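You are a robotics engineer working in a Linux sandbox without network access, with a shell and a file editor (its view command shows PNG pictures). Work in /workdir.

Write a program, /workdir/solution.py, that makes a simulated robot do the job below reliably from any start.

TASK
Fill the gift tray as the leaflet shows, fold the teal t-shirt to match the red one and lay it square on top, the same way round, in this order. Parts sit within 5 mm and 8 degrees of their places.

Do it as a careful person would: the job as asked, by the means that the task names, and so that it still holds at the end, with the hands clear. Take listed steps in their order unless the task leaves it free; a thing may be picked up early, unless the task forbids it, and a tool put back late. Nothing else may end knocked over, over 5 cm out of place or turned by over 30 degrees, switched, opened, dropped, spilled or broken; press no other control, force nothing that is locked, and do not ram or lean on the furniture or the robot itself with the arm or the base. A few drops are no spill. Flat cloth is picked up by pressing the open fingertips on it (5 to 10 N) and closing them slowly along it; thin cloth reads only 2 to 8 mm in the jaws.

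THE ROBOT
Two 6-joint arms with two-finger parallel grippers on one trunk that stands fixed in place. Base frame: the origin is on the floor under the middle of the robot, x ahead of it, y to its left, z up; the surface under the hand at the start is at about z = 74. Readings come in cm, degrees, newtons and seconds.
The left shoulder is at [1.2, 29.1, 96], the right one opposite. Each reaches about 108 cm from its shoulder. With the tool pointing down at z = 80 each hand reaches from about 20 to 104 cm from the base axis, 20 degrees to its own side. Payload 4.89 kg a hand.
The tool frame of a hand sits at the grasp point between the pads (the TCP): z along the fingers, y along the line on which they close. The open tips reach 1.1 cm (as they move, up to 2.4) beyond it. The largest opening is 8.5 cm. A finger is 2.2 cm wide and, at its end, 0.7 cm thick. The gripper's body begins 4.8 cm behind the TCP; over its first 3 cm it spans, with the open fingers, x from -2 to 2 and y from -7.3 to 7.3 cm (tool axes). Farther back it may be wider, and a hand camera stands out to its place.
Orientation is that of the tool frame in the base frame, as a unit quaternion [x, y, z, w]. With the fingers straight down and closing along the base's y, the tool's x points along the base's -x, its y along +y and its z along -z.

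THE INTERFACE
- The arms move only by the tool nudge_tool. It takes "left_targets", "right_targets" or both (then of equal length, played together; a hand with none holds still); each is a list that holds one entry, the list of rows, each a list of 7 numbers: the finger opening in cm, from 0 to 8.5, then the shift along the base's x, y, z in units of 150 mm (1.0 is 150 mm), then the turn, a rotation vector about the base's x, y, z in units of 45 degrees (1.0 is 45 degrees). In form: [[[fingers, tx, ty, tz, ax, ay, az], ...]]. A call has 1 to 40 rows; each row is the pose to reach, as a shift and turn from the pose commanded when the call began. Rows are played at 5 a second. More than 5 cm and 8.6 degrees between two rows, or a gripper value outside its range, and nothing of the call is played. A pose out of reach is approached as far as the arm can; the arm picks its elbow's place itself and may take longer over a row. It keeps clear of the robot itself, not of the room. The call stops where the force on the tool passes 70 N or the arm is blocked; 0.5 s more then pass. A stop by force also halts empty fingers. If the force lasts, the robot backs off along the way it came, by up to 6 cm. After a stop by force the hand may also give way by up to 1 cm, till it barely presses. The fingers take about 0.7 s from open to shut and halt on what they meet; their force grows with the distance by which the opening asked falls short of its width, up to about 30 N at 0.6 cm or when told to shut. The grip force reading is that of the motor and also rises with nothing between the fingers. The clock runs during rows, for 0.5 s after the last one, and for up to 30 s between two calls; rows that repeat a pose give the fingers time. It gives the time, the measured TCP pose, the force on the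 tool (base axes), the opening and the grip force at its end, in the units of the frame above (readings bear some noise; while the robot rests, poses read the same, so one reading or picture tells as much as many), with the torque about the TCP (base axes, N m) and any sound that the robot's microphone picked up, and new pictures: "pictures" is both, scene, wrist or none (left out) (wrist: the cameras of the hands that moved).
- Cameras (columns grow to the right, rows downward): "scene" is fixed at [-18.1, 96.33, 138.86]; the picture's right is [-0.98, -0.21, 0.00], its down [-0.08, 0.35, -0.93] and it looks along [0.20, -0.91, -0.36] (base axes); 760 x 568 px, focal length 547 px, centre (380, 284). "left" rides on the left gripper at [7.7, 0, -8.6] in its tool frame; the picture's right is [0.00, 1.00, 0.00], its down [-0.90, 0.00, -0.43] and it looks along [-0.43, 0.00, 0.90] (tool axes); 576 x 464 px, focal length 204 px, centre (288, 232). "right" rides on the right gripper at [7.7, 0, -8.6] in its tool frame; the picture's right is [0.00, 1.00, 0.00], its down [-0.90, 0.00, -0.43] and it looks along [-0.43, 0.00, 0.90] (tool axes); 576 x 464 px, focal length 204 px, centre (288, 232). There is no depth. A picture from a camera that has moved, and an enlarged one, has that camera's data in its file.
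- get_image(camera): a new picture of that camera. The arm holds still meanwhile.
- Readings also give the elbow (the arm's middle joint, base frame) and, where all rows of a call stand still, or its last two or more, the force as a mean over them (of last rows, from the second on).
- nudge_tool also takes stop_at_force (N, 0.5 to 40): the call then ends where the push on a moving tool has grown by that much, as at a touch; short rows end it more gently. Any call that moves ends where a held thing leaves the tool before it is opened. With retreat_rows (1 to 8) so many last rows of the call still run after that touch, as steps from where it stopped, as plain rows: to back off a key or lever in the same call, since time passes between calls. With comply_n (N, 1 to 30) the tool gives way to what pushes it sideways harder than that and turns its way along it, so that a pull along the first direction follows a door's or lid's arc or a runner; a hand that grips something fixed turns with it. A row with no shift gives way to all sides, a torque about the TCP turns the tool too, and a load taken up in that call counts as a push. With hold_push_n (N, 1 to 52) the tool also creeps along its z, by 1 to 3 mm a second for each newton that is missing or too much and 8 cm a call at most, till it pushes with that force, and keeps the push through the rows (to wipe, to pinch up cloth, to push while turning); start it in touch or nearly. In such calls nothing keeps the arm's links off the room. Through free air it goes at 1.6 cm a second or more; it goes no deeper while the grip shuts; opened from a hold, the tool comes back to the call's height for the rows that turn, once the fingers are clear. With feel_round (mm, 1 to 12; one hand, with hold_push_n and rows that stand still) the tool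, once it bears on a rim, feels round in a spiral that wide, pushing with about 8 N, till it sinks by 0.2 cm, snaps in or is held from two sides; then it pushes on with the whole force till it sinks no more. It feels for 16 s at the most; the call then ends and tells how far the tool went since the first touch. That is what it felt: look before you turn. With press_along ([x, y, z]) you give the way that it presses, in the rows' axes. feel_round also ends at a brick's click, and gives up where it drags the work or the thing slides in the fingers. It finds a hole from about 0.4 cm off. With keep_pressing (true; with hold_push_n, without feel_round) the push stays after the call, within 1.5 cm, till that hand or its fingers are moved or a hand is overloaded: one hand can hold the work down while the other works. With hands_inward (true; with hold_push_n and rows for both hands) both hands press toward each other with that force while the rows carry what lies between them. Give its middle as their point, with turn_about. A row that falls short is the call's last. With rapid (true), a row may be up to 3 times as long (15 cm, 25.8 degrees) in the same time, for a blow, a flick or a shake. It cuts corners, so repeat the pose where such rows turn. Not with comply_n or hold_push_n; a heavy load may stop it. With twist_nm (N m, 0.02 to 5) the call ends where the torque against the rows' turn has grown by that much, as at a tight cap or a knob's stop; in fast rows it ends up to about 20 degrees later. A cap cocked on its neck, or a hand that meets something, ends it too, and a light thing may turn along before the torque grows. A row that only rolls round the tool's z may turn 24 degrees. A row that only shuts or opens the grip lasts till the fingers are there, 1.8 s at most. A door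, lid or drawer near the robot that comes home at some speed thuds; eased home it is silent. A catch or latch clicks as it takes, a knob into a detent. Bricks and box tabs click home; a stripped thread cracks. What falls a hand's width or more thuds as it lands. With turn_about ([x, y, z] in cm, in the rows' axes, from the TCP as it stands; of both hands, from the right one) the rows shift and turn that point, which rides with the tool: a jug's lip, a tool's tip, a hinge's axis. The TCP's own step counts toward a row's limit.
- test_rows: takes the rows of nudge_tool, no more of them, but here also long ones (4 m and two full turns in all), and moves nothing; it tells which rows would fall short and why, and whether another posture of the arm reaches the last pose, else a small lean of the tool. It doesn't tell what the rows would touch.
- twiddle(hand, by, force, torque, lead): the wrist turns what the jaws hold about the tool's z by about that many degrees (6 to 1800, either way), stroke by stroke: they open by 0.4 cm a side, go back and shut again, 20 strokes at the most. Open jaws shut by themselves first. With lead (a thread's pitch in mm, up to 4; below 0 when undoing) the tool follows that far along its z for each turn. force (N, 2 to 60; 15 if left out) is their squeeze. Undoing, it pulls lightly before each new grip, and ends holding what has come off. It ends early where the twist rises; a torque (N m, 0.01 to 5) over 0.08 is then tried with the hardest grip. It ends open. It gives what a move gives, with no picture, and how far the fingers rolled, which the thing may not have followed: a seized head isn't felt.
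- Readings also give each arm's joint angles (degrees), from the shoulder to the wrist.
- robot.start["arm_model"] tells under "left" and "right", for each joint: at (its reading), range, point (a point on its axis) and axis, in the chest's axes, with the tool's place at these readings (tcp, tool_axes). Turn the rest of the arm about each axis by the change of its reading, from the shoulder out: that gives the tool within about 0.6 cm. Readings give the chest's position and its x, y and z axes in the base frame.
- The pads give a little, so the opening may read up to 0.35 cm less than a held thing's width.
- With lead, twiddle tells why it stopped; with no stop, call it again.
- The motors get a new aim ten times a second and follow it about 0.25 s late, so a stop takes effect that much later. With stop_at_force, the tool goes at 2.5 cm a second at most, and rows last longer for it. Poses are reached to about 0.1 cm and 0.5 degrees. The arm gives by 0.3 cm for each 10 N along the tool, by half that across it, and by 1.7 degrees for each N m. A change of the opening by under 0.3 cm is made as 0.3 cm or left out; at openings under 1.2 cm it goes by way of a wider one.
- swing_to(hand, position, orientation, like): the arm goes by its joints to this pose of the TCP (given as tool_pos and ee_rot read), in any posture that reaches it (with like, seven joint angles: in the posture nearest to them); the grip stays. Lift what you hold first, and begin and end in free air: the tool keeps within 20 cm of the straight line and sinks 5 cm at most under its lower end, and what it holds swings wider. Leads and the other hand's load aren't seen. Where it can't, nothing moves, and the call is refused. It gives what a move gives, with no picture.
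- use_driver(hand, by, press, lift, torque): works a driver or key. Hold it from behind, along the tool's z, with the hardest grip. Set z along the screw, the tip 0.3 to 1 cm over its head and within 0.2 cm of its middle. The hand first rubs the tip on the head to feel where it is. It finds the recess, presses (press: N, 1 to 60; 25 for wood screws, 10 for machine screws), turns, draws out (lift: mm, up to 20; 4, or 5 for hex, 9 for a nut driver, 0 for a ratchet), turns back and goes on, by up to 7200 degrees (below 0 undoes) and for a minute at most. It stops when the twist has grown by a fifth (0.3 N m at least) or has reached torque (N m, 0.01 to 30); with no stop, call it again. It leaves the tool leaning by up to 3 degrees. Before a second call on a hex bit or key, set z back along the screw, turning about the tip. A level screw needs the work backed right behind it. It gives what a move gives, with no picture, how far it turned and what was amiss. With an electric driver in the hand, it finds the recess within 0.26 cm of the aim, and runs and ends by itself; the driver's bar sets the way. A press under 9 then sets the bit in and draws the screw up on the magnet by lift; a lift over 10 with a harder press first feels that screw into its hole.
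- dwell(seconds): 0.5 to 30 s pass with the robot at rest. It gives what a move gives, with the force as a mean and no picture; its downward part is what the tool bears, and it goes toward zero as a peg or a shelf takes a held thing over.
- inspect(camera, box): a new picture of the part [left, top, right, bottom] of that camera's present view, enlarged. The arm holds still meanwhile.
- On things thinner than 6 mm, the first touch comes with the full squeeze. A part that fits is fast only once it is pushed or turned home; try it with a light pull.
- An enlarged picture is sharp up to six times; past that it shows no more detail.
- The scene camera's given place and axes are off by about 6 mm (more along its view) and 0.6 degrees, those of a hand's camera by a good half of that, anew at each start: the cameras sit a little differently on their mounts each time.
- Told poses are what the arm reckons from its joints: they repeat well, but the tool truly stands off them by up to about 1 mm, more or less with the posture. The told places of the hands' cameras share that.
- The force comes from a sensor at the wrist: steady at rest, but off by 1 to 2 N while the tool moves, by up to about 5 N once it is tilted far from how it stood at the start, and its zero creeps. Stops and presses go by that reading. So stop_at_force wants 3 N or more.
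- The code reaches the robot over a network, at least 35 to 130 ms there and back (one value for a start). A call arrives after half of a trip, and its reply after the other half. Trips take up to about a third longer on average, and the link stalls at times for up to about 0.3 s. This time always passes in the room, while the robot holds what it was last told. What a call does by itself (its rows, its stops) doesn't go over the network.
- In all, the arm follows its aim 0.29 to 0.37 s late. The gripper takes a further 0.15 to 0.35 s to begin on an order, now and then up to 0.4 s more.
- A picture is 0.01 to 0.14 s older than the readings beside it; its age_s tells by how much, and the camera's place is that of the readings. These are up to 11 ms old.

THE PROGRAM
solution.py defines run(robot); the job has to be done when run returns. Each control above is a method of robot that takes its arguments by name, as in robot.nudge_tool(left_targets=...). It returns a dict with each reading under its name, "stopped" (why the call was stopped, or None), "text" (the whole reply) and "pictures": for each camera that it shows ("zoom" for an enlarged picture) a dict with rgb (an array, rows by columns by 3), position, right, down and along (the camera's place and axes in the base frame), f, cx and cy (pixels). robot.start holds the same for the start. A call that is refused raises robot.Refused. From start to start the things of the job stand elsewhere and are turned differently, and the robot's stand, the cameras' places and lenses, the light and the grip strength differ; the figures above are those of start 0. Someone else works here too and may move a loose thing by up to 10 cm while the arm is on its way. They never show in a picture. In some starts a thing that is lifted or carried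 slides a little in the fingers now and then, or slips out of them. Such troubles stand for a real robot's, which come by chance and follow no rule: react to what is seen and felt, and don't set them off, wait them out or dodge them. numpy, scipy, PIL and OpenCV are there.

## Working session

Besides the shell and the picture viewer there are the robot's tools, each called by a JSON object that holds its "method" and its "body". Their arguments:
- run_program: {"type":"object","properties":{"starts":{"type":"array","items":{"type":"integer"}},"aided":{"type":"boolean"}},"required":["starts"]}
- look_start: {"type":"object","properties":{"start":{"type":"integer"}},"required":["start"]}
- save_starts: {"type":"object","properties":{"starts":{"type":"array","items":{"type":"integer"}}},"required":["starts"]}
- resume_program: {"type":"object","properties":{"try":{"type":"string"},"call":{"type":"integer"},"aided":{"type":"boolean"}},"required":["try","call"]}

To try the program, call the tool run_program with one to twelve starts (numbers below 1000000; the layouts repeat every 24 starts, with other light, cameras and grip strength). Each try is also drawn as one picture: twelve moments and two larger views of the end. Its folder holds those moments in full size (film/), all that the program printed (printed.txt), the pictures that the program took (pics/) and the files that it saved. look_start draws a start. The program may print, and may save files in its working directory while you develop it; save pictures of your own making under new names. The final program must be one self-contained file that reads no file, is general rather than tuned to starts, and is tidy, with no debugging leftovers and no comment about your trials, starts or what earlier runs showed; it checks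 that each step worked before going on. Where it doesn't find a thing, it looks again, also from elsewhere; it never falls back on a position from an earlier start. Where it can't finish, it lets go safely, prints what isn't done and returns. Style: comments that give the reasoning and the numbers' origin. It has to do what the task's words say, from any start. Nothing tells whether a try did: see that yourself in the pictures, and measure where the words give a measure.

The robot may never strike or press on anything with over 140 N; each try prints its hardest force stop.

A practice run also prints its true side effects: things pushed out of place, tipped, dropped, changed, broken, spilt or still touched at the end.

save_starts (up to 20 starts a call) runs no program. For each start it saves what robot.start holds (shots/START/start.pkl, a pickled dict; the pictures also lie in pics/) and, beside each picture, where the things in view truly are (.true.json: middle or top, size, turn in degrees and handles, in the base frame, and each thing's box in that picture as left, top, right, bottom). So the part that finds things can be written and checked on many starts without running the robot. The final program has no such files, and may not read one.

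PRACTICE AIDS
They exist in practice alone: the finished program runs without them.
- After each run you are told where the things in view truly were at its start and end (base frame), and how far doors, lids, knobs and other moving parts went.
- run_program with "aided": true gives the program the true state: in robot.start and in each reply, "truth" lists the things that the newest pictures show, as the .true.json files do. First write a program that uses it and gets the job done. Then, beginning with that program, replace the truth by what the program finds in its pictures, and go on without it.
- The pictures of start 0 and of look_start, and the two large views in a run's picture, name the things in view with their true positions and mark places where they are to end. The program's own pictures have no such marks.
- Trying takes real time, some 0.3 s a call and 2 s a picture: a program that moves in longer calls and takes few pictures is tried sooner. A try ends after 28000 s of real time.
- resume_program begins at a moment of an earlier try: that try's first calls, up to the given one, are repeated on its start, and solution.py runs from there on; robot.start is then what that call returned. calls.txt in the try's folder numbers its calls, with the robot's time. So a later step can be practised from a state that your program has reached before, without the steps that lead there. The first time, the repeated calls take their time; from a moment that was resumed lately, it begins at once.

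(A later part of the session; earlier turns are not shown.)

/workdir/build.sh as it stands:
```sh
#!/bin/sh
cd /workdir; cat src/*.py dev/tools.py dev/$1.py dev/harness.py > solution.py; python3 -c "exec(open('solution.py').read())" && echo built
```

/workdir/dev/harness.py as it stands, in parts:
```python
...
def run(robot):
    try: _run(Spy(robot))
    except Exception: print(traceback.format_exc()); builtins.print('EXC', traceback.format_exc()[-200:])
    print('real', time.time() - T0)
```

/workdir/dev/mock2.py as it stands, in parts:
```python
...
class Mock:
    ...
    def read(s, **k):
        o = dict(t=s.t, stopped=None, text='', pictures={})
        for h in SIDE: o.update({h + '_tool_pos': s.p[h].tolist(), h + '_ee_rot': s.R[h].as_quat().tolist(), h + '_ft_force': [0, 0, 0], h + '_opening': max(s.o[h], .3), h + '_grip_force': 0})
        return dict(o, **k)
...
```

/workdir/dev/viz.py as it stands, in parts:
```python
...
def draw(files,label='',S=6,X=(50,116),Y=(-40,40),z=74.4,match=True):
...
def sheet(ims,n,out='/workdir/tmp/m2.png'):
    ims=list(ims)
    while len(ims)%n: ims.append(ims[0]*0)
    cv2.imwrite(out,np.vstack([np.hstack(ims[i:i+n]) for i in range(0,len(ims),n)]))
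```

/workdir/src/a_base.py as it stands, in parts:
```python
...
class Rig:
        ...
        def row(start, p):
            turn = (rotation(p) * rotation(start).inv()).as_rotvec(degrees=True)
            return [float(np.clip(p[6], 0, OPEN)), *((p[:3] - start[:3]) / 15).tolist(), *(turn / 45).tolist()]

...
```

{"method": "run_program", "body": {"starts": [0,1,2,3,4,5,6,7,8,9,10,11], "aided": true}}

```text
start 0: the program ran to its end; ended at 411 s after 248 calls; force stops 0; side effects: none; picture: runs/015_start0/film.png
truly, at the start (base frame, cm): gift bracelet middle [82.8, -37.7, 74.9], turned 4.0 degrees; coiled leather strap middle [73.6, -28.7, 75.1], turned -12.0 degrees; gift bracelet middle [65.6, -22.0, 74.9], turned 4.0 degrees; coin purse middle [66.9, -12.6, 74.9], turned 79.0 degrees; coin purse middle [66.8, 1.8, 74.9], turned -89.0 degrees; teal t-shirt middle [90.9, -16.9, 77.0], its own corners (two of the hem, then the upper outer ends) [[87.3, -17.2, 74.1], [85.7, -11.6, 74.2], [85.6, -15.7, 76.3], [94.0, -15.4, 74.1]], the middle of its top edge [91.3, -9.7, 74.3], 21% lying open; card gift tray middle [83.5, -58.0, 76.2], turned -90.0 degrees
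truly, at the end (base frame, cm): gift bracelet middle [72.4, -49.3, 78.5], turned 9.0 degrees; coiled leather strap middle [72.4, -57.9, 78.7], turned -89.0 degrees; gift bracelet middle [72.5, -66.6, 78.5], turned 5.0 degrees; coin purse middle [67.0, -53.4, 78.5], turned -90.0 degrees; coin purse middle [66.9, -62.6, 78.5], turned -90.0 degrees; teal t-shirt middle [68.4, -9.8, 74.6], its own corners (two of the hem, then the upper outer ends) [[61.2, 15.1, 74.8], [59.3, -1.8, 72.4], [61.2, -35.4, 75.9], [84.9, 2.3, 74.1]], the middle of its top edge [79.3, -22.9, 74.2], 62% lying open
EXC ips
    if time.time() - T0 > OPT.get('limit', 2700): raise GiveUp('dev time limit')
                                                  ^^^^^^^^^^^^^^^^^^^^^^^^^^^^^^
<run_path>.GiveUp: dev time limit

start 1: the program ran to its end; ended at 396 s after 250 calls; force stops 0; side effects: none; picture: runs/015_start1/film.png
truly, at the start (base frame, cm): gift bracelet middle [90.6, -32.5, 74.9], turned 25.0 degrees; coiled leather strap middle [81.7, -31.5, 75.1], turned 172.0 degrees; gift bracelet middle [72.8, -23.9, 74.9], turned -114.0 degrees; coin purse middle [73.2, -34.5, 74.9], turned -83.0 degrees; coin purse middle [78.4, -7.9, 74.9], turned 19.0 degrees; teal t-shirt middle [99.2, -12.5, 77.0], its own corners (two of the hem, then the upper outer ends) [[95.6, -11.9, 74.1], [95.6, -6.1, 74.2], [94.3, -10.0, 76.3], [102.6, -12.0, 74.1]], the middle of its top edge [101.5, -5.7, 74.3], 21% lying open
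truly, at the end (base frame, cm): gift bracelet middle [77.3, -44.3, 78.5], turned 15.0 degrees; coiled leather strap middle [77.2, -52.9, 78.7], turned -88.0 degrees; gift bracelet middle [77.4, -61.6, 78.5], turned -113.0 degrees; coin purse middle [71.9, -48.3, 78.5], turned -90.0 degrees; coin purse middle [71.9, -57.6, 78.5], turned -90.0 degrees; teal t-shirt middle [76.0, 3.8, 75.2], its own corners (two of the hem, then the upper outer ends) [[86.3, 20.5, 74.2], [73.3, 23.7, 74.3], [83.0, -7.4, 74.1], [90.8, 4.4, 74.1]], the middle of its top edge [69.5, -4.8, 74.2], 44% lying open
EXC ips
    if time.time() - T0 > OPT.get('limit', 2700): raise GiveUp('dev time limit')
                                                  ^^^^^^^^^^^^^^^^^^^^^^^^^^^^^^
<run_path>.GiveUp: dev time limit

start 2: the program ran to its end; ended at 416 s after 259 calls; force stops 0; side effects: none; picture: runs/015_start2/film.png
truly, at the start (base frame, cm): gift bracelet middle [74.1, -38.7, 74.9], turned -117.0 degrees; coiled leather strap middle [83.9, -35.2, 75.1], turned -152.0 degrees; gift bracelet middle [75.9, -18.5, 74.9], turned -95.0 degrees; coin purse middle [69.1, -9.2, 74.9], turned 160.0 degrees; coin purse middle [78.3, -10.3, 74.9], turned 98.0 degrees; teal t-shirt middle [96.0, -22.2, 77.0], its own corners (two of the hem, then the upper outer ends) [[92.4, -21.9, 74.1], [92.0, -16.0, 74.2], [91.0, -20.1, 76.3], [99.4, -21.4, 74.1]], the middle of its top edge [97.9, -15.3, 74.3], 21% lying open; card gift tray middle [88.5, -58.0, 76.2], turned -90.0 degrees; folded red t-shirt middle [94.0, -57.9, 75.4], turned -90.0 degrees
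truly, at the end (base frame, cm): gift bracelet middle [77.3, -49.3, 78.5], turned -117.0 degrees; coiled leather strap middle [77.4, -57.8, 78.7], turned -89.0 degrees; gift bracelet middle [77.5, -66.6, 78.5], turned -84.0 degrees; coin purse middle [71.9, -53.3, 78.5], turned -90.0 degrees; coin purse middle [71.9, -62.5, 78.5], turned -89.0 degrees; teal t-shirt middle [75.2, -2.3, 74.9], its own corners (two of the hem, then the upper outer ends) [[83.5, -24.7, 74.2], [71.6, -22.6, 75.7], [79.2, 8.5, 75.4], [95.4, 7.7, 74.7]], the middle of its top edge [76.0, 6.9, 74.6], 59% lying open
EXC ips
    if time.time() - T0 > OPT.get('limit', 2700): raise GiveUp('dev time limit')
                                                  ^^^^^^^^^^^^^^^^^^^^^^^^^^^^^^
<run_path>.GiveUp: dev time limit

start 3: the program ran to its end; ended at 262 s after 220 calls; force stops 0; side effects: none; picture: runs/015_start3/film.png
truly, at the start (base frame, cm): gift bracelet middle [94.2, -33.2, 74.9], turned 57.0 degrees; coiled leather strap middle [78.3, -33.8, 75.1], turned -122.0 degrees; gift bracelet middle [79.1, -20.8, 74.9], turned -15.0 degrees; coin purse middle [83.7, -7.5, 74.9], turned 80.0 degrees; coin purse middle [68.2, -20.7, 74.9], turned 111.0 degrees; teal t-shirt middle [97.4, -18.6, 77.0], its own corners (two of the hem, then the upper outer ends) [[94.3, -16.7, 74.1], [96.5, -11.3, 74.2], [93.8, -14.5, 76.3], [100.7, -19.4, 74.1]], the middle of its top edge [102.1, -13.2, 74.3], 21% lying open; card gift tray middle [88.5, -53.0, 76.2], turned -90.0 degrees
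truly, at the end (base frame, cm): gift bracelet middle [77.1, -44.3, 78.5], turned 46.0 degrees; coiled leather strap middle [77.3, -53.0, 78.7], turned -89.0 degrees; gift bracelet middle [77.2, -61.5, 78.5], turned -21.0 degrees; coin purse middle [71.9, -48.3, 78.5], turned -90.0 degrees; coin purse middle [71.9, -57.5, 78.5], turned -90.0 degrees; teal t-shirt middle [97.4, -18.6, 77.0], its own corners (two of the hem, then the upper outer ends) [[94.3, -16.7, 74.1], [96.5, -11.3, 74.2], [93.8, -14.5, 76.3], [100.7, -19.4, 74.1]], the middle of its top edge [102.1, -13.2, 74.3], 21% lying open; card gift tray middle [88.5, -53.0, 76.2], turned -90.0 degrees; folded red t-shirt middle [93.9, -52.9, 75.4], turned -90.0 degrees; ribbon reel middle [94.0, -79.0, 75.2], turned -90.0 degrees; ribbon reel middle [101.2, -79.0, 75.2], turned -90.0 degrees; leaflet middle [119.9, -52.0, 87.3], turned -90.0 degrees; ribbon reel middle [97.0, -85.6, 75.2], turned -90.0 degrees; ribbon reel middle [108.4, -79.0, 75.2], turned -90.0 degrees
EXC n fill
    self.fit(part)
    ~~~~~~~~^^^^^^
  File "solution.py", line 694, in fit
    raise GiveUp(f'the {part.name} is not in its pocket')
<run_path>.GiveUp: the leather strap is not in its pocket

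start 4: the program ran to its end; ended at 423 s after 260 calls; force stops 0; side effects: none; picture: runs/015_start4/film.png
truly, at the start (base frame, cm): gift bracelet middle [68.5, -37.9, 74.9], turned -41.0 degrees; coiled leather strap middle [85.2, -37.1, 75.1], turned 3.0 degrees; gift bracelet middle [70.7, -18.3, 74.9], turned 51.0 degrees; coin purse middle [72.8, -28.2, 74.9], turned -158.0 degrees; coin purse middle [73.7, -2.8, 74.9], turned -17.0 degrees; teal t-shirt middle [92.9, -22.1, 77.0], its own corners (two of the hem, then the upper outer ends) [[89.3, -21.5, 74.1], [89.3, -15.7, 74.2], [88.0, -19.7, 76.3], [96.3, -21.6, 74.1]], the middle of its top edge [95.2, -15.3, 74.3], 21% lying open; card gift tray middle [83.5, -58.0, 76.2], turned -90.0 degrees
truly, at the end (base frame, cm): gift bracelet middle [72.4, -49.4, 78.5], turned -43.0 degrees; coiled leather strap middle [72.4, -58.0, 78.7], turned -90.0 degrees; gift bracelet middle [72.4, -66.6, 78.5], turned 51.0 degrees; coin purse middle [66.9, -53.3, 78.5], turned -91.0 degrees; coin purse middle [67.0, -62.5, 78.5], turned -91.0 degrees; teal t-shirt middle [71.4, -7.1, 74.5], its own corners (two of the hem, then the upper outer ends) [[63.1, 18.3, 74.2], [77.7, -3.8, 74.2], [61.0, -32.9, 75.1], [90.6, 5.6, 74.9]], the middle of its top edge [83.4, -19.6, 74.2], 70% lying open
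EXC ips
    if time.time() - T0 > OPT.get('limit', 2700): raise GiveUp('dev time limit')
                                                  ^^^^^^^^^^^^^^^^^^^^^^^^^^^^^^
<run_path>.GiveUp: dev time limit

start 5: the program ran to its end; ended at 397 s after 302 calls; force stops 0; side effects: none; picture: runs/015_start5/film.png
truly, at the start (base frame, cm): gift bracelet middle [77.7, -19.6, 74.9], turned -133.0 degrees; coiled leather strap middle [74.3, -30.7, 75.1], turned -94.0 degrees; gift bracelet middle [69.3, -11.1, 74.9], turned -177.0 degrees; coin purse middle [82.0, -8.3, 74.9], turned 85.0 degrees; coin purse middle [83.7, 6.0, 74.9], turned -141.0 degrees; teal t-shirt middle [100.8, -17.3, 77.0], its own corners (two of the hem, then the upper outer ends) [[97.3, -16.3, 74.1], [98.0, -10.4, 74.2], [96.3, -14.2, 76.3], [104.2, -17.1, 74.1]], the middle of its top edge [103.9, -10.8, 74.3], 21% lying open; card gift tray middle [88.5, -53.0, 76.2], turned -90.0 degrees
truly, at the end (base frame, cm): gift bracelet middle [77.3, -44.3, 78.5], turned -153.0 degrees; coiled leather strap middle [77.4, -52.9, 78.7], turned -89.0 degrees; gift bracelet middle [77.4, -61.5, 78.5], turned 164.0 degrees; coin purse middle [72.0, -48.3, 78.5], turned -90.0 degrees; coin purse middle [72.0, -57.6, 78.5], turned -90.0 degrees; teal t-shirt middle [83.8, 16.6, 76.3], its own corners (two of the hem, then the upper outer ends) [[81.8, 16.0, 74.2], [79.6, 4.0, 74.2], [93.6, 26.0, 76.1], [92.8, 20.6, 74.1]], the middle of its top edge [80.7, 25.2, 74.2], 28% lying open
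EXC                         ~~~~~~~~~~~~^^
  File "solution.py", line 1161, in lay_out
    raise GiveUp('the teal shirt could not be spread out')
<run_path>.GiveUp: the teal shirt could not be spread out

start 6: the program ran to its end; ended at 472 s after 297 calls; force stops 0; side effects: none; picture: runs/015_start6/film.png
truly, at the start (base frame, cm): gift bracelet middle [72.8, -30.0, 74.9], turned -19.0 degrees; coiled leather strap middle [83.8, -32.7, 75.1], turned 80.0 degrees; gift bracelet middle [76.8, -8.3, 74.9], turned 91.0 degrees; coin purse middle [71.2, -21.3, 74.9], turned 78.0 degrees; coin purse middle [78.9, 6.4, 74.9], turned 154.0 degrees; teal t-shirt middle [94.6, -11.1, 77.0], its own corners (two of the hem, then the upper outer ends) [[91.6, -8.9, 74.1], [94.3, -3.7, 74.2], [91.4, -6.6, 76.3], [97.8, -12.1, 74.1]], the middle of its top edge [99.7, -6.1, 74.3], 21% lying open; card gift tray middle [88.5, -53.0, 76.2], turned -90.0 degrees
truly, at the end (base frame, cm): gift bracelet middle [77.2, -44.3, 78.5], turned -29.0 degrees; coiled leather strap middle [77.3, -53.0, 78.7], turned -83.0 degrees; gift bracelet middle [77.4, -61.6, 78.5], turned 81.0 degrees; coin purse middle [71.8, -48.4, 78.5], turned -90.0 degrees; coin purse middle [71.9, -57.6, 78.5], turned -90.0 degrees; teal t-shirt middle [73.6, 8.3, 74.7], its own corners (two of the hem, then the upper outer ends) [[69.6, -17.5, 74.8], [81.9, 2.5, 75.2], [69.1, 34.1, 75.6], [86.0, -4.2, 74.1]], the middle of its top edge [82.6, 21.1, 75.0], 55% lying open
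EXC ips
    if time.time() - T0 > OPT.get('limit', 2700): raise GiveUp('dev time limit')
                                                  ^^^^^^^^^^^^^^^^^^^^^^^^^^^^^^
<run_path>.GiveUp: dev time limit

start 7: the program ran to its end; ended at 446 s after 275 calls; force stops 0; side effects: none; picture: runs/015_start7/film.png
truly, at the start (base frame, cm): gift bracelet middle [92.1, -37.5, 74.9], turned 128.0 degrees; coiled leather strap middle [80.5, -38.9, 75.1], turned -102.0 degrees; gift bracelet middle [77.7, -1.4, 74.9], turned 54.0 degrees; coin purse middle [69.5, -20.4, 74.9], turned -95.0 degrees; coin purse middle [78.0, -28.0, 74.9], turned -67.0 degrees; teal t-shirt middle [97.8, -23.4, 77.0], its own corners (two of the hem, then the upper outer ends) [[94.3, -22.5, 74.1], [94.7, -16.6, 74.2], [93.2, -20.5, 76.3], [101.2, -23.1, 74.1]], the middle of its top edge [100.7, -16.8, 74.3], 21% lying open; card gift tray middle [88.5, -58.0, 76.2], turned -90.0 degrees
truly, at the end (base frame, cm): gift bracelet middle [77.2, -49.3, 78.5], turned 106.0 degrees; coiled leather strap middle [77.3, -58.0, 78.7], turned -82.0 degrees; gift bracelet middle [77.2, -66.7, 78.5], turned 34.0 degrees; coin purse middle [71.9, -53.4, 78.5], turned -90.0 degrees; coin purse middle [71.9, -62.7, 78.5], turned -90.0 degrees; teal t-shirt middle [74.5, -7.0, 74.6], its own corners (two of the hem, then the upper outer ends) [[84.4, -10.2, 76.1], [66.7, -30.3, 75.1], [90.9, -18.0, 74.1], [64.0, 17.0, 71.7]], the middle of its top edge [83.9, 5.8, 74.2], 57% lying open
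EXC ips
    if time.time() - T0 > OPT.get('limit', 2700): raise GiveUp('dev time limit')
                                                  ^^^^^^^^^^^^^^^^^^^^^^^^^^^^^^
<run_path>.GiveUp: dev time limit

start 8: the program ran to its end; ended at 255 s after 206 calls; force stops 0; side effects: none; picture: runs/015_start8/film.png
truly, at the start (base frame, cm): gift bracelet middle [73.6, -34.6, 74.9], turned -70.0 degrees; coiled leather strap middle [85.0, -30.1, 75.1], turned 106.0 degrees; gift bracelet middle [71.4, -22.3, 74.9], turned -95.0 degrees; coin purse middle [81.2, -21.4, 74.9], turned -76.0 degrees; coin purse middle [75.8, -6.6, 74.9], turned 45.0 degrees; teal t-shirt middle [97.8, -14.4, 77.0], its own corners (two of the hem, then the upper outer ends) [[94.1, -14.3, 74.1], [93.3, -8.5, 74.2], [92.6, -12.6, 76.3], [101.0, -13.4, 74.1]], the middle of its top edge [99.2, -7.4, 74.3], 21% lying open; card gift tray middle [88.5, -53.0, 76.2], turned -90.0 degrees
truly, at the end (base frame, cm): gift bracelet middle [77.4, -44.4, 78.5], turned -131.0 degrees; coiled leather strap middle [77.4, -52.9, 78.7], turned -89.0 degrees; gift bracelet middle [77.5, -61.6, 78.5], turned -105.0 degrees; coin purse middle [72.0, -48.4, 78.5], turned -90.0 degrees; coin purse middle [72.0, -57.6, 78.5], turned -90.0 degrees; teal t-shirt middle [97.8, -14.4, 77.0], its own corners (two of the hem, then the upper outer ends) [[94.1, -14.3, 74.1], [93.3, -8.5, 74.2], [92.6, -12.6, 76.3], [101.0, -13.4, 74.1]], the middle of its top edge [99.2, -7.4, 74.3], 21% lying open; card gift tray middle [88.5, -53.0, 76.2], turned -90.0 degrees; folded red t-shirt middle [94.0, -52.9, 75.4], turned -90.0 degrees; ribbon reel middle [94.0, -79.0, 75.2], turned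 -90.0 degrees; ribbon reel middle [101.2, -79.0, 75.2], turned -90.0 degrees; ribbon reel middle [97.0, -85.6, 75.2], turned -90.0 degrees; ribbon reel middle [108.4, -79.0, 75.2], turned -90.0 degrees; leaflet middle [119.9, -52.0, 87.3], turned -90.0 degrees; ribbon reel middle [104.2, -85.6, 75.2], turned -90.0 degrees; ribbon reel middle [115.6, -79.0, 75.2], turned -90.0 degrees
EXC n fill
    self.fit(part)
    ~~~~~~~~^^^^^^
  File "solution.py", line 694, in fit
    raise GiveUp(f'the {part.name} is not in its pocket')
<run_path>.GiveUp: the leather strap is not in its pocket

start 9: the program ran to its end; ended at 397 s after 260 calls; force stops 0; side effects: none; picture: runs/015_start9/film.png
truly, at the start (base frame, cm): gift bracelet middle [70.7, -19.4, 74.9], turned -133.0 degrees; coiled leather strap middle [65.7, -33.0, 75.1], turned -120.0 degrees; gift bracelet middle [75.2, -3.7, 74.9], turned -166.0 degrees; coin purse middle [74.2, -38.8, 74.9], turned -38.0 degrees; coin purse middle [90.3, -38.9, 74.9], turned -128.0 degrees; teal t-shirt middle [90.4, -22.4, 77.0], its own corners (two of the hem, then the upper outer ends) [[86.8, -21.4, 74.1], [87.5, -15.6, 74.2], [85.8, -19.4, 76.3], [93.8, -22.2, 74.1]], the middle of its top edge [93.4, -15.8, 74.3], 21% lying open; card gift tray middle [83.5, -58.0, 76.2], turned -90.0 degrees; folded red t-shirt middle [89.0, -57.9, 75.4], turned -90.0 degrees
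truly, at the end (base frame, cm): gift bracelet middle [72.3, -49.4, 78.5], turned -154.0 degrees; coiled leather strap middle [72.4, -58.1, 78.7], turned -89.0 degrees; gift bracelet middle [72.5, -66.7, 78.5], turned -169.0 degrees; coin purse middle [67.0, -53.4, 78.5], turned -90.0 degrees; coin purse middle [67.0, -62.7, 78.5], turned -90.0 degrees; teal t-shirt middle [70.2, -1.0, 74.6], its own corners (two of the hem, then the upper outer ends) [[79.1, -21.3, 75.2], [67.3, -23.3, 75.4], [75.0, 13.0, 75.2], [87.4, 5.0, 74.1]], the middle of its top edge [66.5, 17.3, 74.2], 60% lying open
EXC ips
    if time.time() - T0 > OPT.get('limit', 2700): raise GiveUp('dev time limit')
                                                  ^^^^^^^^^^^^^^^^^^^^^^^^^^^^^^
<run_path>.GiveUp: dev time limit

start 10: the program ran to its end; ended at 409 s after 243 calls; force stops 0; side effects: none; picture: runs/015_start10/film.png
truly, at the start (base frame, cm): gift bracelet middle [80.0, -28.3, 74.9], turned 35.0 degrees; coiled leather strap middle [90.3, -33.1, 75.1], turned 169.0 degrees; gift bracelet middle [82.0, -0.7, 74.9], turned -106.0 degrees; coin purse middle [71.9, -17.1, 74.9], turned 114.0 degrees; coin purse middle [71.0, -9.1, 74.9], turned 24.0 degrees; teal t-shirt middle [96.0, -15.6, 77.0], its own corners (two of the hem, then the upper outer ends) [[92.4, -14.9, 74.1], [92.6, -9.1, 74.2], [91.2, -13.0, 76.3], [99.4, -15.1, 74.1]], the middle of its top edge [98.5, -8.8, 74.3], 21% lying open; card gift tray middle [88.5, -53.0, 76.2], turned -90.0 degrees; folded red t-shirt middle [93.9, -52.9, 75.4], turned -90.0 degrees
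truly, at the end (base frame, cm): gift bracelet middle [77.2, -44.3, 78.5], turned 24.0 degrees; coiled leather strap middle [77.3, -53.0, 78.7], turned -89.0 degrees; gift bracelet middle [77.3, -61.6, 78.5], turned -126.0 degrees; coin purse middle [71.8, -48.4, 78.5], turned -90.0 degrees; coin purse middle [71.8, -57.7, 78.5], turned -90.0 degrees; teal t-shirt middle [73.7, 4.2, 75.0], its own corners (two of the hem, then the upper outer ends) [[69.0, -18.3, 74.2], [78.1, -6.9, 74.2], [67.1, 23.7, 75.3], [89.6, -1.1, 74.2]], the middle of its top edge [79.3, 17.2, 74.6], 48% lying open
EXC ips
    if time.time() - T0 > OPT.get('limit', 2700): raise GiveUp('dev time limit')
                                                  ^^^^^^^^^^^^^^^^^^^^^^^^^^^^^^
<run_path>.GiveUp: dev time limit

start 11: the program ran to its end; ended at 422 s after 262 calls; force stops 0; side effects: none; picture: runs/015_start11/film.png
truly, at the start (base frame, cm): gift bracelet middle [69.6, -39.3, 74.9], turned -120.0 degrees; coiled leather strap middle [84.1, -38.3, 75.1], turned 81.0 degrees; gift bracelet middle [69.7, -21.1, 74.9], turned 31.0 degrees; coin purse middle [72.2, -30.8, 74.9], turned -33.0 degrees; coin purse middle [72.4, -12.5, 74.9], turned -104.0 degrees; teal t-shirt middle [93.8, -19.5, 77.0], its own corners (two of the hem, then the upper outer ends) [[90.1, -19.2, 74.1], [89.6, -13.3, 74.2], [88.7, -17.4, 76.3], [97.1, -18.7, 74.1]], the middle of its top edge [95.5, -12.5, 74.3], 21% lying open
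truly, at the end (base frame, cm): gift bracelet middle [72.3, -49.3, 78.5], turned -169.0 degrees; coiled leather strap middle [72.4, -57.9, 78.7], turned -90.0 degrees; gift bracelet middle [72.4, -66.6, 78.5], turned 32.0 degrees; coin purse middle [67.0, -53.3, 78.5], turned -90.0 degrees; coin purse middle [66.9, -62.6, 78.5], turned -90.0 degrees; teal t-shirt middle [68.6, 4.8, 74.6], its own corners (two of the hem, then the upper outer ends) [[62.6, -22.4, 75.1], [80.7, -4.1, 74.2], [70.2, 25.6, 75.0], [86.6, -0.6, 74.8]], the middle of its top edge [72.2, 21.0, 74.2], 56% lying open
EXC ips
    if time.time() - T0 > OPT.get('limit', 2700): raise GiveUp('dev time limit')
                                                  ^^^^^^^^^^^^^^^^^^^^^^^^^^^^^^
<run_path>.GiveUp: dev time limit
```

```bash
cd /workdir
for s in 0 1 2 4 5 6 7 9 10 11; do echo "== $s"; grep -v "^#\|^     [fs]" runs/015_start$s/log.txt | grep -v "^ \|^Trace\|^FILLED" | sed 's/np.float64//g; s/array//g' | awk '/^SCAN/{printf "\nSCAN %s | ", $3; next} /^SIDE/{printf "m%.0f %s | ", $2, ($3=="None"?"-":"PAIR"); next} /^OPT/{printf "%s", $0; next} {printf "%s | ", substr($0,1,70)}'; echo; done
```

```text
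== 0
OPT 0 {'tilt': 3, 'fling': 0, 'wipe': 1, 'shake': 1, 'near_lean': 30}
SCAN 360.1875 | m32 - | far tip [ 93.13 -18.1 ] | 
SCAN 768.5 | m42 - | far tip [96.79 16.01] | 
SCAN 962.5 | m62 PAIR | gap 36.42587556384372 31.03369136922 | far tip [105.81  -6.2 ] | 
SCAN 1167.1875 | m45 - | far tip [98.48 15.89] | 
SCAN 986.625 | m69 PAIR | gap 37.057349675157845 31.03369136922 | far tip [112.73 -22.28] | 
SCAN 1162.8125 | m50 - | far tip [94.29 12.79] | 
SCAN 898.0625 | <run_path>.GiveUp: dev time limit |  | real 2758.3586390018463 | 
== 1
OPT 1 {'tilt': 10, 'fling': 0, 'wipe': 1, 'shake': 1, 'near_lean': 30}
SCAN 362.1875 | m29 - | far tip [92.59 11.44] | 
SCAN 566.0 | m42 - | far tip [100.1   15.08] | 
SCAN 1009.625 | m82 PAIR | gap 35.779919419183514 31.03369136922 | yellow 0.0 | 
SCAN 817.5 | near_fold [ 71.46 -10.31 100.37] -1 0.4922108295044836 [6.03 0.37] [6. | m46 - | far tip [92.37  1.34] | 
SCAN 772.625 | m37 - | far tip [98.38 10.99] | 
SCAN 935.5 | m60 PAIR | gap 32.76984753181098 31.03369136922 | yellow 1.1875 | 
SCAN 646.3125 | near_fold [109.34   8.79 183.34] 1 0.3669209737410646 [-111.14   56.27 | <run_path>.GiveUp: dev time limit |  | real 2799.607407808304 | 
== 2
OPT 2 {'tilt': 17, 'fling': 0, 'wipe': 1, 'shake': 1, 'near_lean': 30}
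SCAN 377.875 | m37 - | far tip [93.94 26.26] | 
SCAN 577.5625 | m38 - | far tip [100.23  -3.28] | 
SCAN 886.0 | m59 - | far tip [96.8  15.33] | 
SCAN 944.6875 | m71 PAIR | gap 30.655723503146433 31.03369136922 | yellow 0.0 | 
SCAN 786.375 | near_fold [ 108.61   -0.25 -179.95] -1 0.3295464302892106 [-78.03  52. | m51 - | far tip [100.88  13.81] | 
SCAN 893.5625 | <run_path>.GiveUp: dev time limit |  | real 2752.9077377319336 | 
== 4
OPT 4 {'tilt': 10, 'fling': 1, 'wipe': 1, 'shake': 1, 'near_lean': 30}
SCAN 374.4375 | m30 - | far tip [91.81 17.46] | 
SCAN 507.8125 | m35 - | far tip [94.94  8.62] | 
SCAN 763.625 | m77 PAIR | gap 35.75635032188367 31.03369136922 | yellow 2.125 | 
SCAN 974.25 | near_fold [ 67.59  21.2  -92.33] 1 0.7700284677794846 [6.75 5.37] [7.4 | m73 PAIR | gap 36.70452414032439 31.03369136922 | far tip [105.4    4.98] | 
SCAN 1202.5 | m73 - | far tip [92.61 -0.13] | 
SCAN 770.0625 | m49 - | far tip [98.38 12.62] | 
SCAN 1025.1875 | <run_path>.GiveUp: dev time limit |  | real 2805.9424057006836 | 
== 5
OPT 5 {'tilt': 17, 'fling': 1, 'wipe': 1, 'shake': 1, 'near_lean': 30}
SCAN 365.1875 | m30 - | a move was cut short | 
SCAN 436.125 | m27 - | the way to the cloth was blocked | 
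SCAN 436.0625 | m28 - | the way to the cloth was blocked | 
SCAN 436.1875 | m27 - | the way to the cloth was blocked | 
SCAN 436.4375 | m26 - | the way to the cloth was blocked | 
SCAN 437.25 | m28 - | the way to the cloth was blocked | 
SCAN 438.0 | m26 - | the way to the cloth was blocked | 
SCAN 438.5625 | m27 - | the way to the cloth was blocked | 
SCAN 438.4375 | m27 - | the way to the cloth was blocked | 
SCAN 438.0 | m26 - | the way to the cloth was blocked | 
SCAN 438.0 | m27 - | the way to the cloth was blocked | 
SCAN 439.1875 | m27 - | the way to the cloth was blocked | <run_path>.GiveUp: the teal shirt could not be spread out |  | real 1240.10280752182 | 
== 6
OPT 6 {'tilt': 3, 'fling': 0, 'wipe': 1, 'shake': 1, 'near_lean': 30}
SCAN 357.5 | m30 - | far tip [93.54  9.36] | 
SCAN 597.4375 | m35 - | far tip [102.55 -14.83] | 
SCAN 940.625 | m56 PAIR | gap 36.099942409226664 31.03369136922 | far tip [112.5   12.45] | 
SCAN 1144.9375 | m49 - | far tip [94.98 -3.71] | 
SCAN 802.0 | m38 - | far tip [97.13 -5.73] | 
SCAN 857.8125 | m48 - | far tip [97.2  -9.71] | 
SCAN 812.75 | <run_path>.GiveUp: dev time limit |  | real 2869.871985912323 | 
== 7
OPT 7 {'tilt': 10, 'fling': 0, 'wipe': 1, 'shake': 1, 'near_lean': 30}
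SCAN 379.9375 | m34 - | far tip [ 95.57 -15.83] | 
SCAN 540.9375 | m32 - | far tip [104.37  -3.88] | 
SCAN 913.75 | m59 - | far tip [100.73   9.97] | 
SCAN 935.5 | m69 - | far tip [ 97.2  -15.18] | 
SCAN 933.8125 | m57 - | far tip [ 96.63 -16.36] | 
SCAN 874.0 | m54 - | far tip [94.43  5.43] | 
SCAN 834.75 | <run_path>.GiveUp: dev time limit |  | real 2874.959865808487 | 
== 9
OPT 9 {'tilt': 3, 'fling': 1, 'wipe': 0, 'shake': 1, 'near_lean': 30}
SCAN 369.25 | m32 - | far tip [88.53 20.84] | 
SCAN 507.5 | m36 - | far tip [89.46 15.01] | 
SCAN 543.375 | m33 - | far tip [100.68  -6.31] | 
SCAN 943.1875 | m50 - | far tip [96.84 -9.19] | 
SCAN 1032.4375 | m82 PAIR | gap 35.81264473462524 31.03369136922 | yellow 0.0 | 
SCAN 893.1875 | near_fold [ 65.68  19.06 -93.46] 1 0.5518237114954212 [6.01 3.67] [6.6 | <run_path>.GiveUp: dev time limit |  | real 2745.8057448863983 | 
== 10
OPT 10 {'tilt': 10, 'fling': 1, 'wipe': 0, 'shake': 1, 'near_lean': 30}
SCAN 363.9375 | m32 - | far tip [95.6  19.49] | 
SCAN 533.375 | m35 - | far tip [99.26  8.04] | 
SCAN 853.0 | m64 PAIR | gap 35.920086341813146 31.03369136922 | yellow 0.0 | 
SCAN 916.5 | near_fold [ 68.89  20.98 -85.73] 1 0.5738482872832797 [4.39 6.07] [5.3 | m54 - | far tip [99.71 -8.66] | 
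SCAN 851.25 | m41 - | far tip [98.39 -0.64] | 
SCAN 695.4375 | <run_path>.GiveUp: dev time limit |  | real 2801.2846615314484 | 
== 11
OPT 11 {'tilt': 17, 'fling': 1, 'wipe': 0, 'shake': 1, 'near_lean': 30}
SCAN 356.9375 | m31 - | far tip [98.54 13.61] | 
SCAN 963.3125 | m71 PAIR | gap 33.09490274547075 31.03369136922 | yellow 0.0 | 
SCAN 819.0 | near_fold [ 64.    22.62 -86.44] 1 0.5925193608338085 [2.9  7.23] [0.4 | m57 PAIR | gap 35.20606322808945 31.03369136922 | yellow 0.0 | 
SCAN 941.9375 | near_fold [ 63.8   21.03 -85.83] 1 0.5305458553181172 [4.3  7.71] [5.3 | m53 - | far tip [91.96 -2.83] | 
SCAN 799.625 | m44 - | far tip [92.68 -2.43] | 
SCAN 805.625 | m48 - | far tip [91.98 -2.54] | 
SCAN 812.375 | <run_path>.GiveUp: dev time limit |  | real 2885.88818025589 | 
```

```bash
cd /workdir; cat > dev/scans.py <<'E'
import sys
exec(open('/workdir/dev/viz.py').read())
run=sys.argv[1]; n=int(sys.argv[2]); ims=[]
for s in sys.argv[3:]:
    fs=sorted(glob.glob(f'/workdir/runs/{run}_start{s}/*_scan_r.pkl')); row=[]
    for a,b in list(zip(fs[::2],fs[1::2]))[1:n+1]: row.append(draw([a,b],f'{s}:{a.split("/")[-1][:3]}',S=3.4,X=(54,110),Y=(-40,40)))
    ims+=row+[row[0]*0]*(n-len(row))
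sheet(ims,n)
E
python3 dev/scans.py 015 7 0 1 2 4 5
```

```text
(no output)
```

View /workdir/tmp/m2.png

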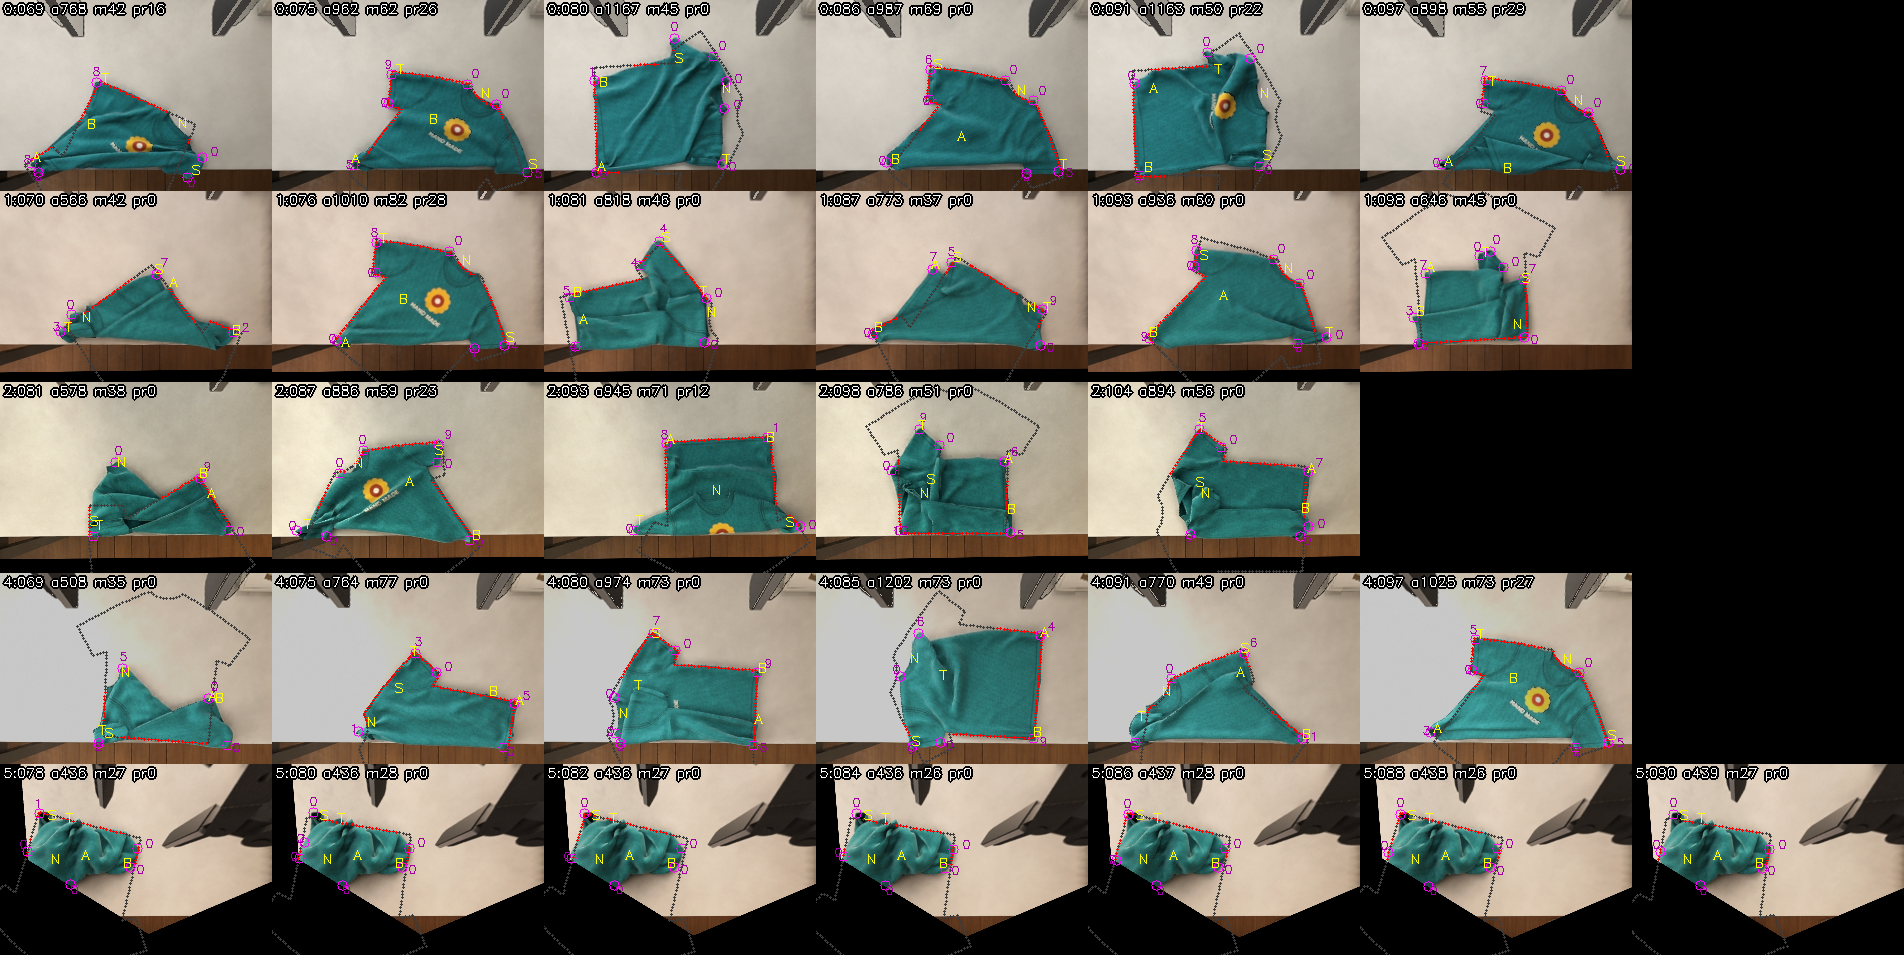

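```bash
cd /workdir; python3 dev/scans.py 015 6 6 7 9 10 11; cp tmp/m2.png tmp/m3.png; cat > dev/after.py <<'E'
import sys,re
exec(open('/workdir/dev/viz.py').read())
# scans that follow a side lay
run=sys.argv[1]; ims=[]
for s in sys.argv[2:]:
    L=open(f'/workdir/runs/{run}_start{s}/log.txt').read().split('\n'); want=None; opt=re.search(r"'tilt': (\d+), 'fling': (\d)", '\n'.join(L))
    fs=[]
    for l in L:
        if l.startswith('gap'): want=l[4:8]; fs=[]
        if want and '_scan_r' in l:
            fs.append(f'/workdir/runs/{run}_start{s}/'+l.split()[-1]+'.pkl')
            if len(fs)==2: ims.append(draw(fs,f'{s}:{fs[0].split("/")[-1][:3]} t{opt[1]} f{opt[2]} g{want}',S=6,X=(56,110),Y=(-30,34),match=False)); want=None
sheet(ims,5)
E
python3 dev/after.py 015 0 1 2 4 6 9 10 11; grep -n -B3 -A12 "cut short" runs/015_start5/log.txt | cut -c1-330 | head -40
```

```text
219-#171 test every row is in reach
220-#172 t263.0 r795 pinch<lowest_corner<shake_out<lay_out | r [83.2, 8.5, 76.8] F[1.8, 1.8, 13.3] o4.74 g2.7 
221-#173 t265.1 r831 pinch<lowest_corner<shake_out | r [83.9, 9.4, 77.0] F[-0.3, 0.6, 9.8] o0.3 g25.5  right hand out of reach, approached as far as the arm can: row 3 (row 3: joint 3 at its end (1 is at the shoulder); short by 1.0 cm and 0.0 degrees)
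222:a move was cut short
223-#174 t267.0 r864 let_go<lay_out<fold<run | l [80.6, 30.2, 96.2] F[0.0, -0.5, 0.5] o0.41 g25.4 
224-#175 t268.2 r889 let_go<lay_out<fold<run | r [83.7, 9.2, 80.9] F[0.0, 0.6, -0.6] o0.3 g25.6  right hand out of reach, approached as far as the arm can: row 2 (row 2: joint 3 at its end (1 is at the shoulder); short by 4.5 cm and 0.0 degrees)
225-#176 t270.6 r940 let_go<lay_out<fold<run | l [82.5, 12.3, 113.7] F[1.3, 4.6, 4.4] o0.44 g26.0  left hand out of reach, approached as far as the arm can: row 8 (row 8: the arm would meet the other arm; short by 1.3 cm and 0.0 degrees)
226-#177 t274.1 r1006 let_go<lay_out<fold<run | l [82.4, 12.4, 113.9] F[-0.2, -0.1, 0.3] o8.51 g0.0 
227-#178 t275.4 r1025 let_go<lay_out<fold<run | l [82.4, 12.2, 118.6] F[-0.7, 0.1, 0.5] o8.51 g0.1  left hand out of reach, approached as far as the arm can: row 2 (row 2: joint 3 at its end (1 is at the shoulder); short by 0.9 cm and 0.0 degrees)
228-#179 t276.6 r1045 let_go<lay_out<fold<run | r [83.4, 5.3, 87.4] F[0.3, 0.0, -0.1] o0.3 g25.8  right hand out of reach, approached as far as the arm can: row 2 (row 2: the arm would meet the other arm; short by 0.6 cm and 1.0 degrees)
229-#180 t278.8 r1065 let_go<lay_out<fold<run | r [83.4, 5.3, 87.4] F[0.3, 0.1, 0.2] o8.51 g0.1 
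230-#181 t279.8 r1067 let_go<lay_out<fold<run | r [83.4, 5.3, 87.4] F[0.4, 0.1, 0.3] o8.51 g0.1  right hand out of reach, approached as far as the arm can: row 1 (row 1: the arm would meet the other arm; short by 3.0 cm and 0.0 degrees)
231-#182 t280.6 r1068 scan<scan<lay_out<fold | l [82.4, 12.3, 118.5] F[-0.4, -0.1, 0.4] o8.51 g0.0 | r [83.5, 5.3, 87.4] F[0.9, -0.6, -0.1] o8.51 g0.0 stopped in row 1 (left hand): the arm was blocked (arm near the other arm); the commanded  left hand out of reach, approached as far as the arm can: row 1 (row 1: the arm would me
232-#183 pic 078_scan_r
233-#184 t281.5 r1070 scan<scan<lay_out<fold | l [82.4, 12.3, 118.4] F[-0.4, 0.0, 0.3] o8.51 g0.0 | r [83.4, 5.3, 87.4] F[-0.1, 0.7, 0.5] o8.51 g0.0 stopped in row 1 (left hand): the arm was blocked (arm near the other arm); the commanded  left hand out of reach, approached as far as the arm can: row 1 (row 1: the arm would meet
234-#185 pic 079_scan_r
```

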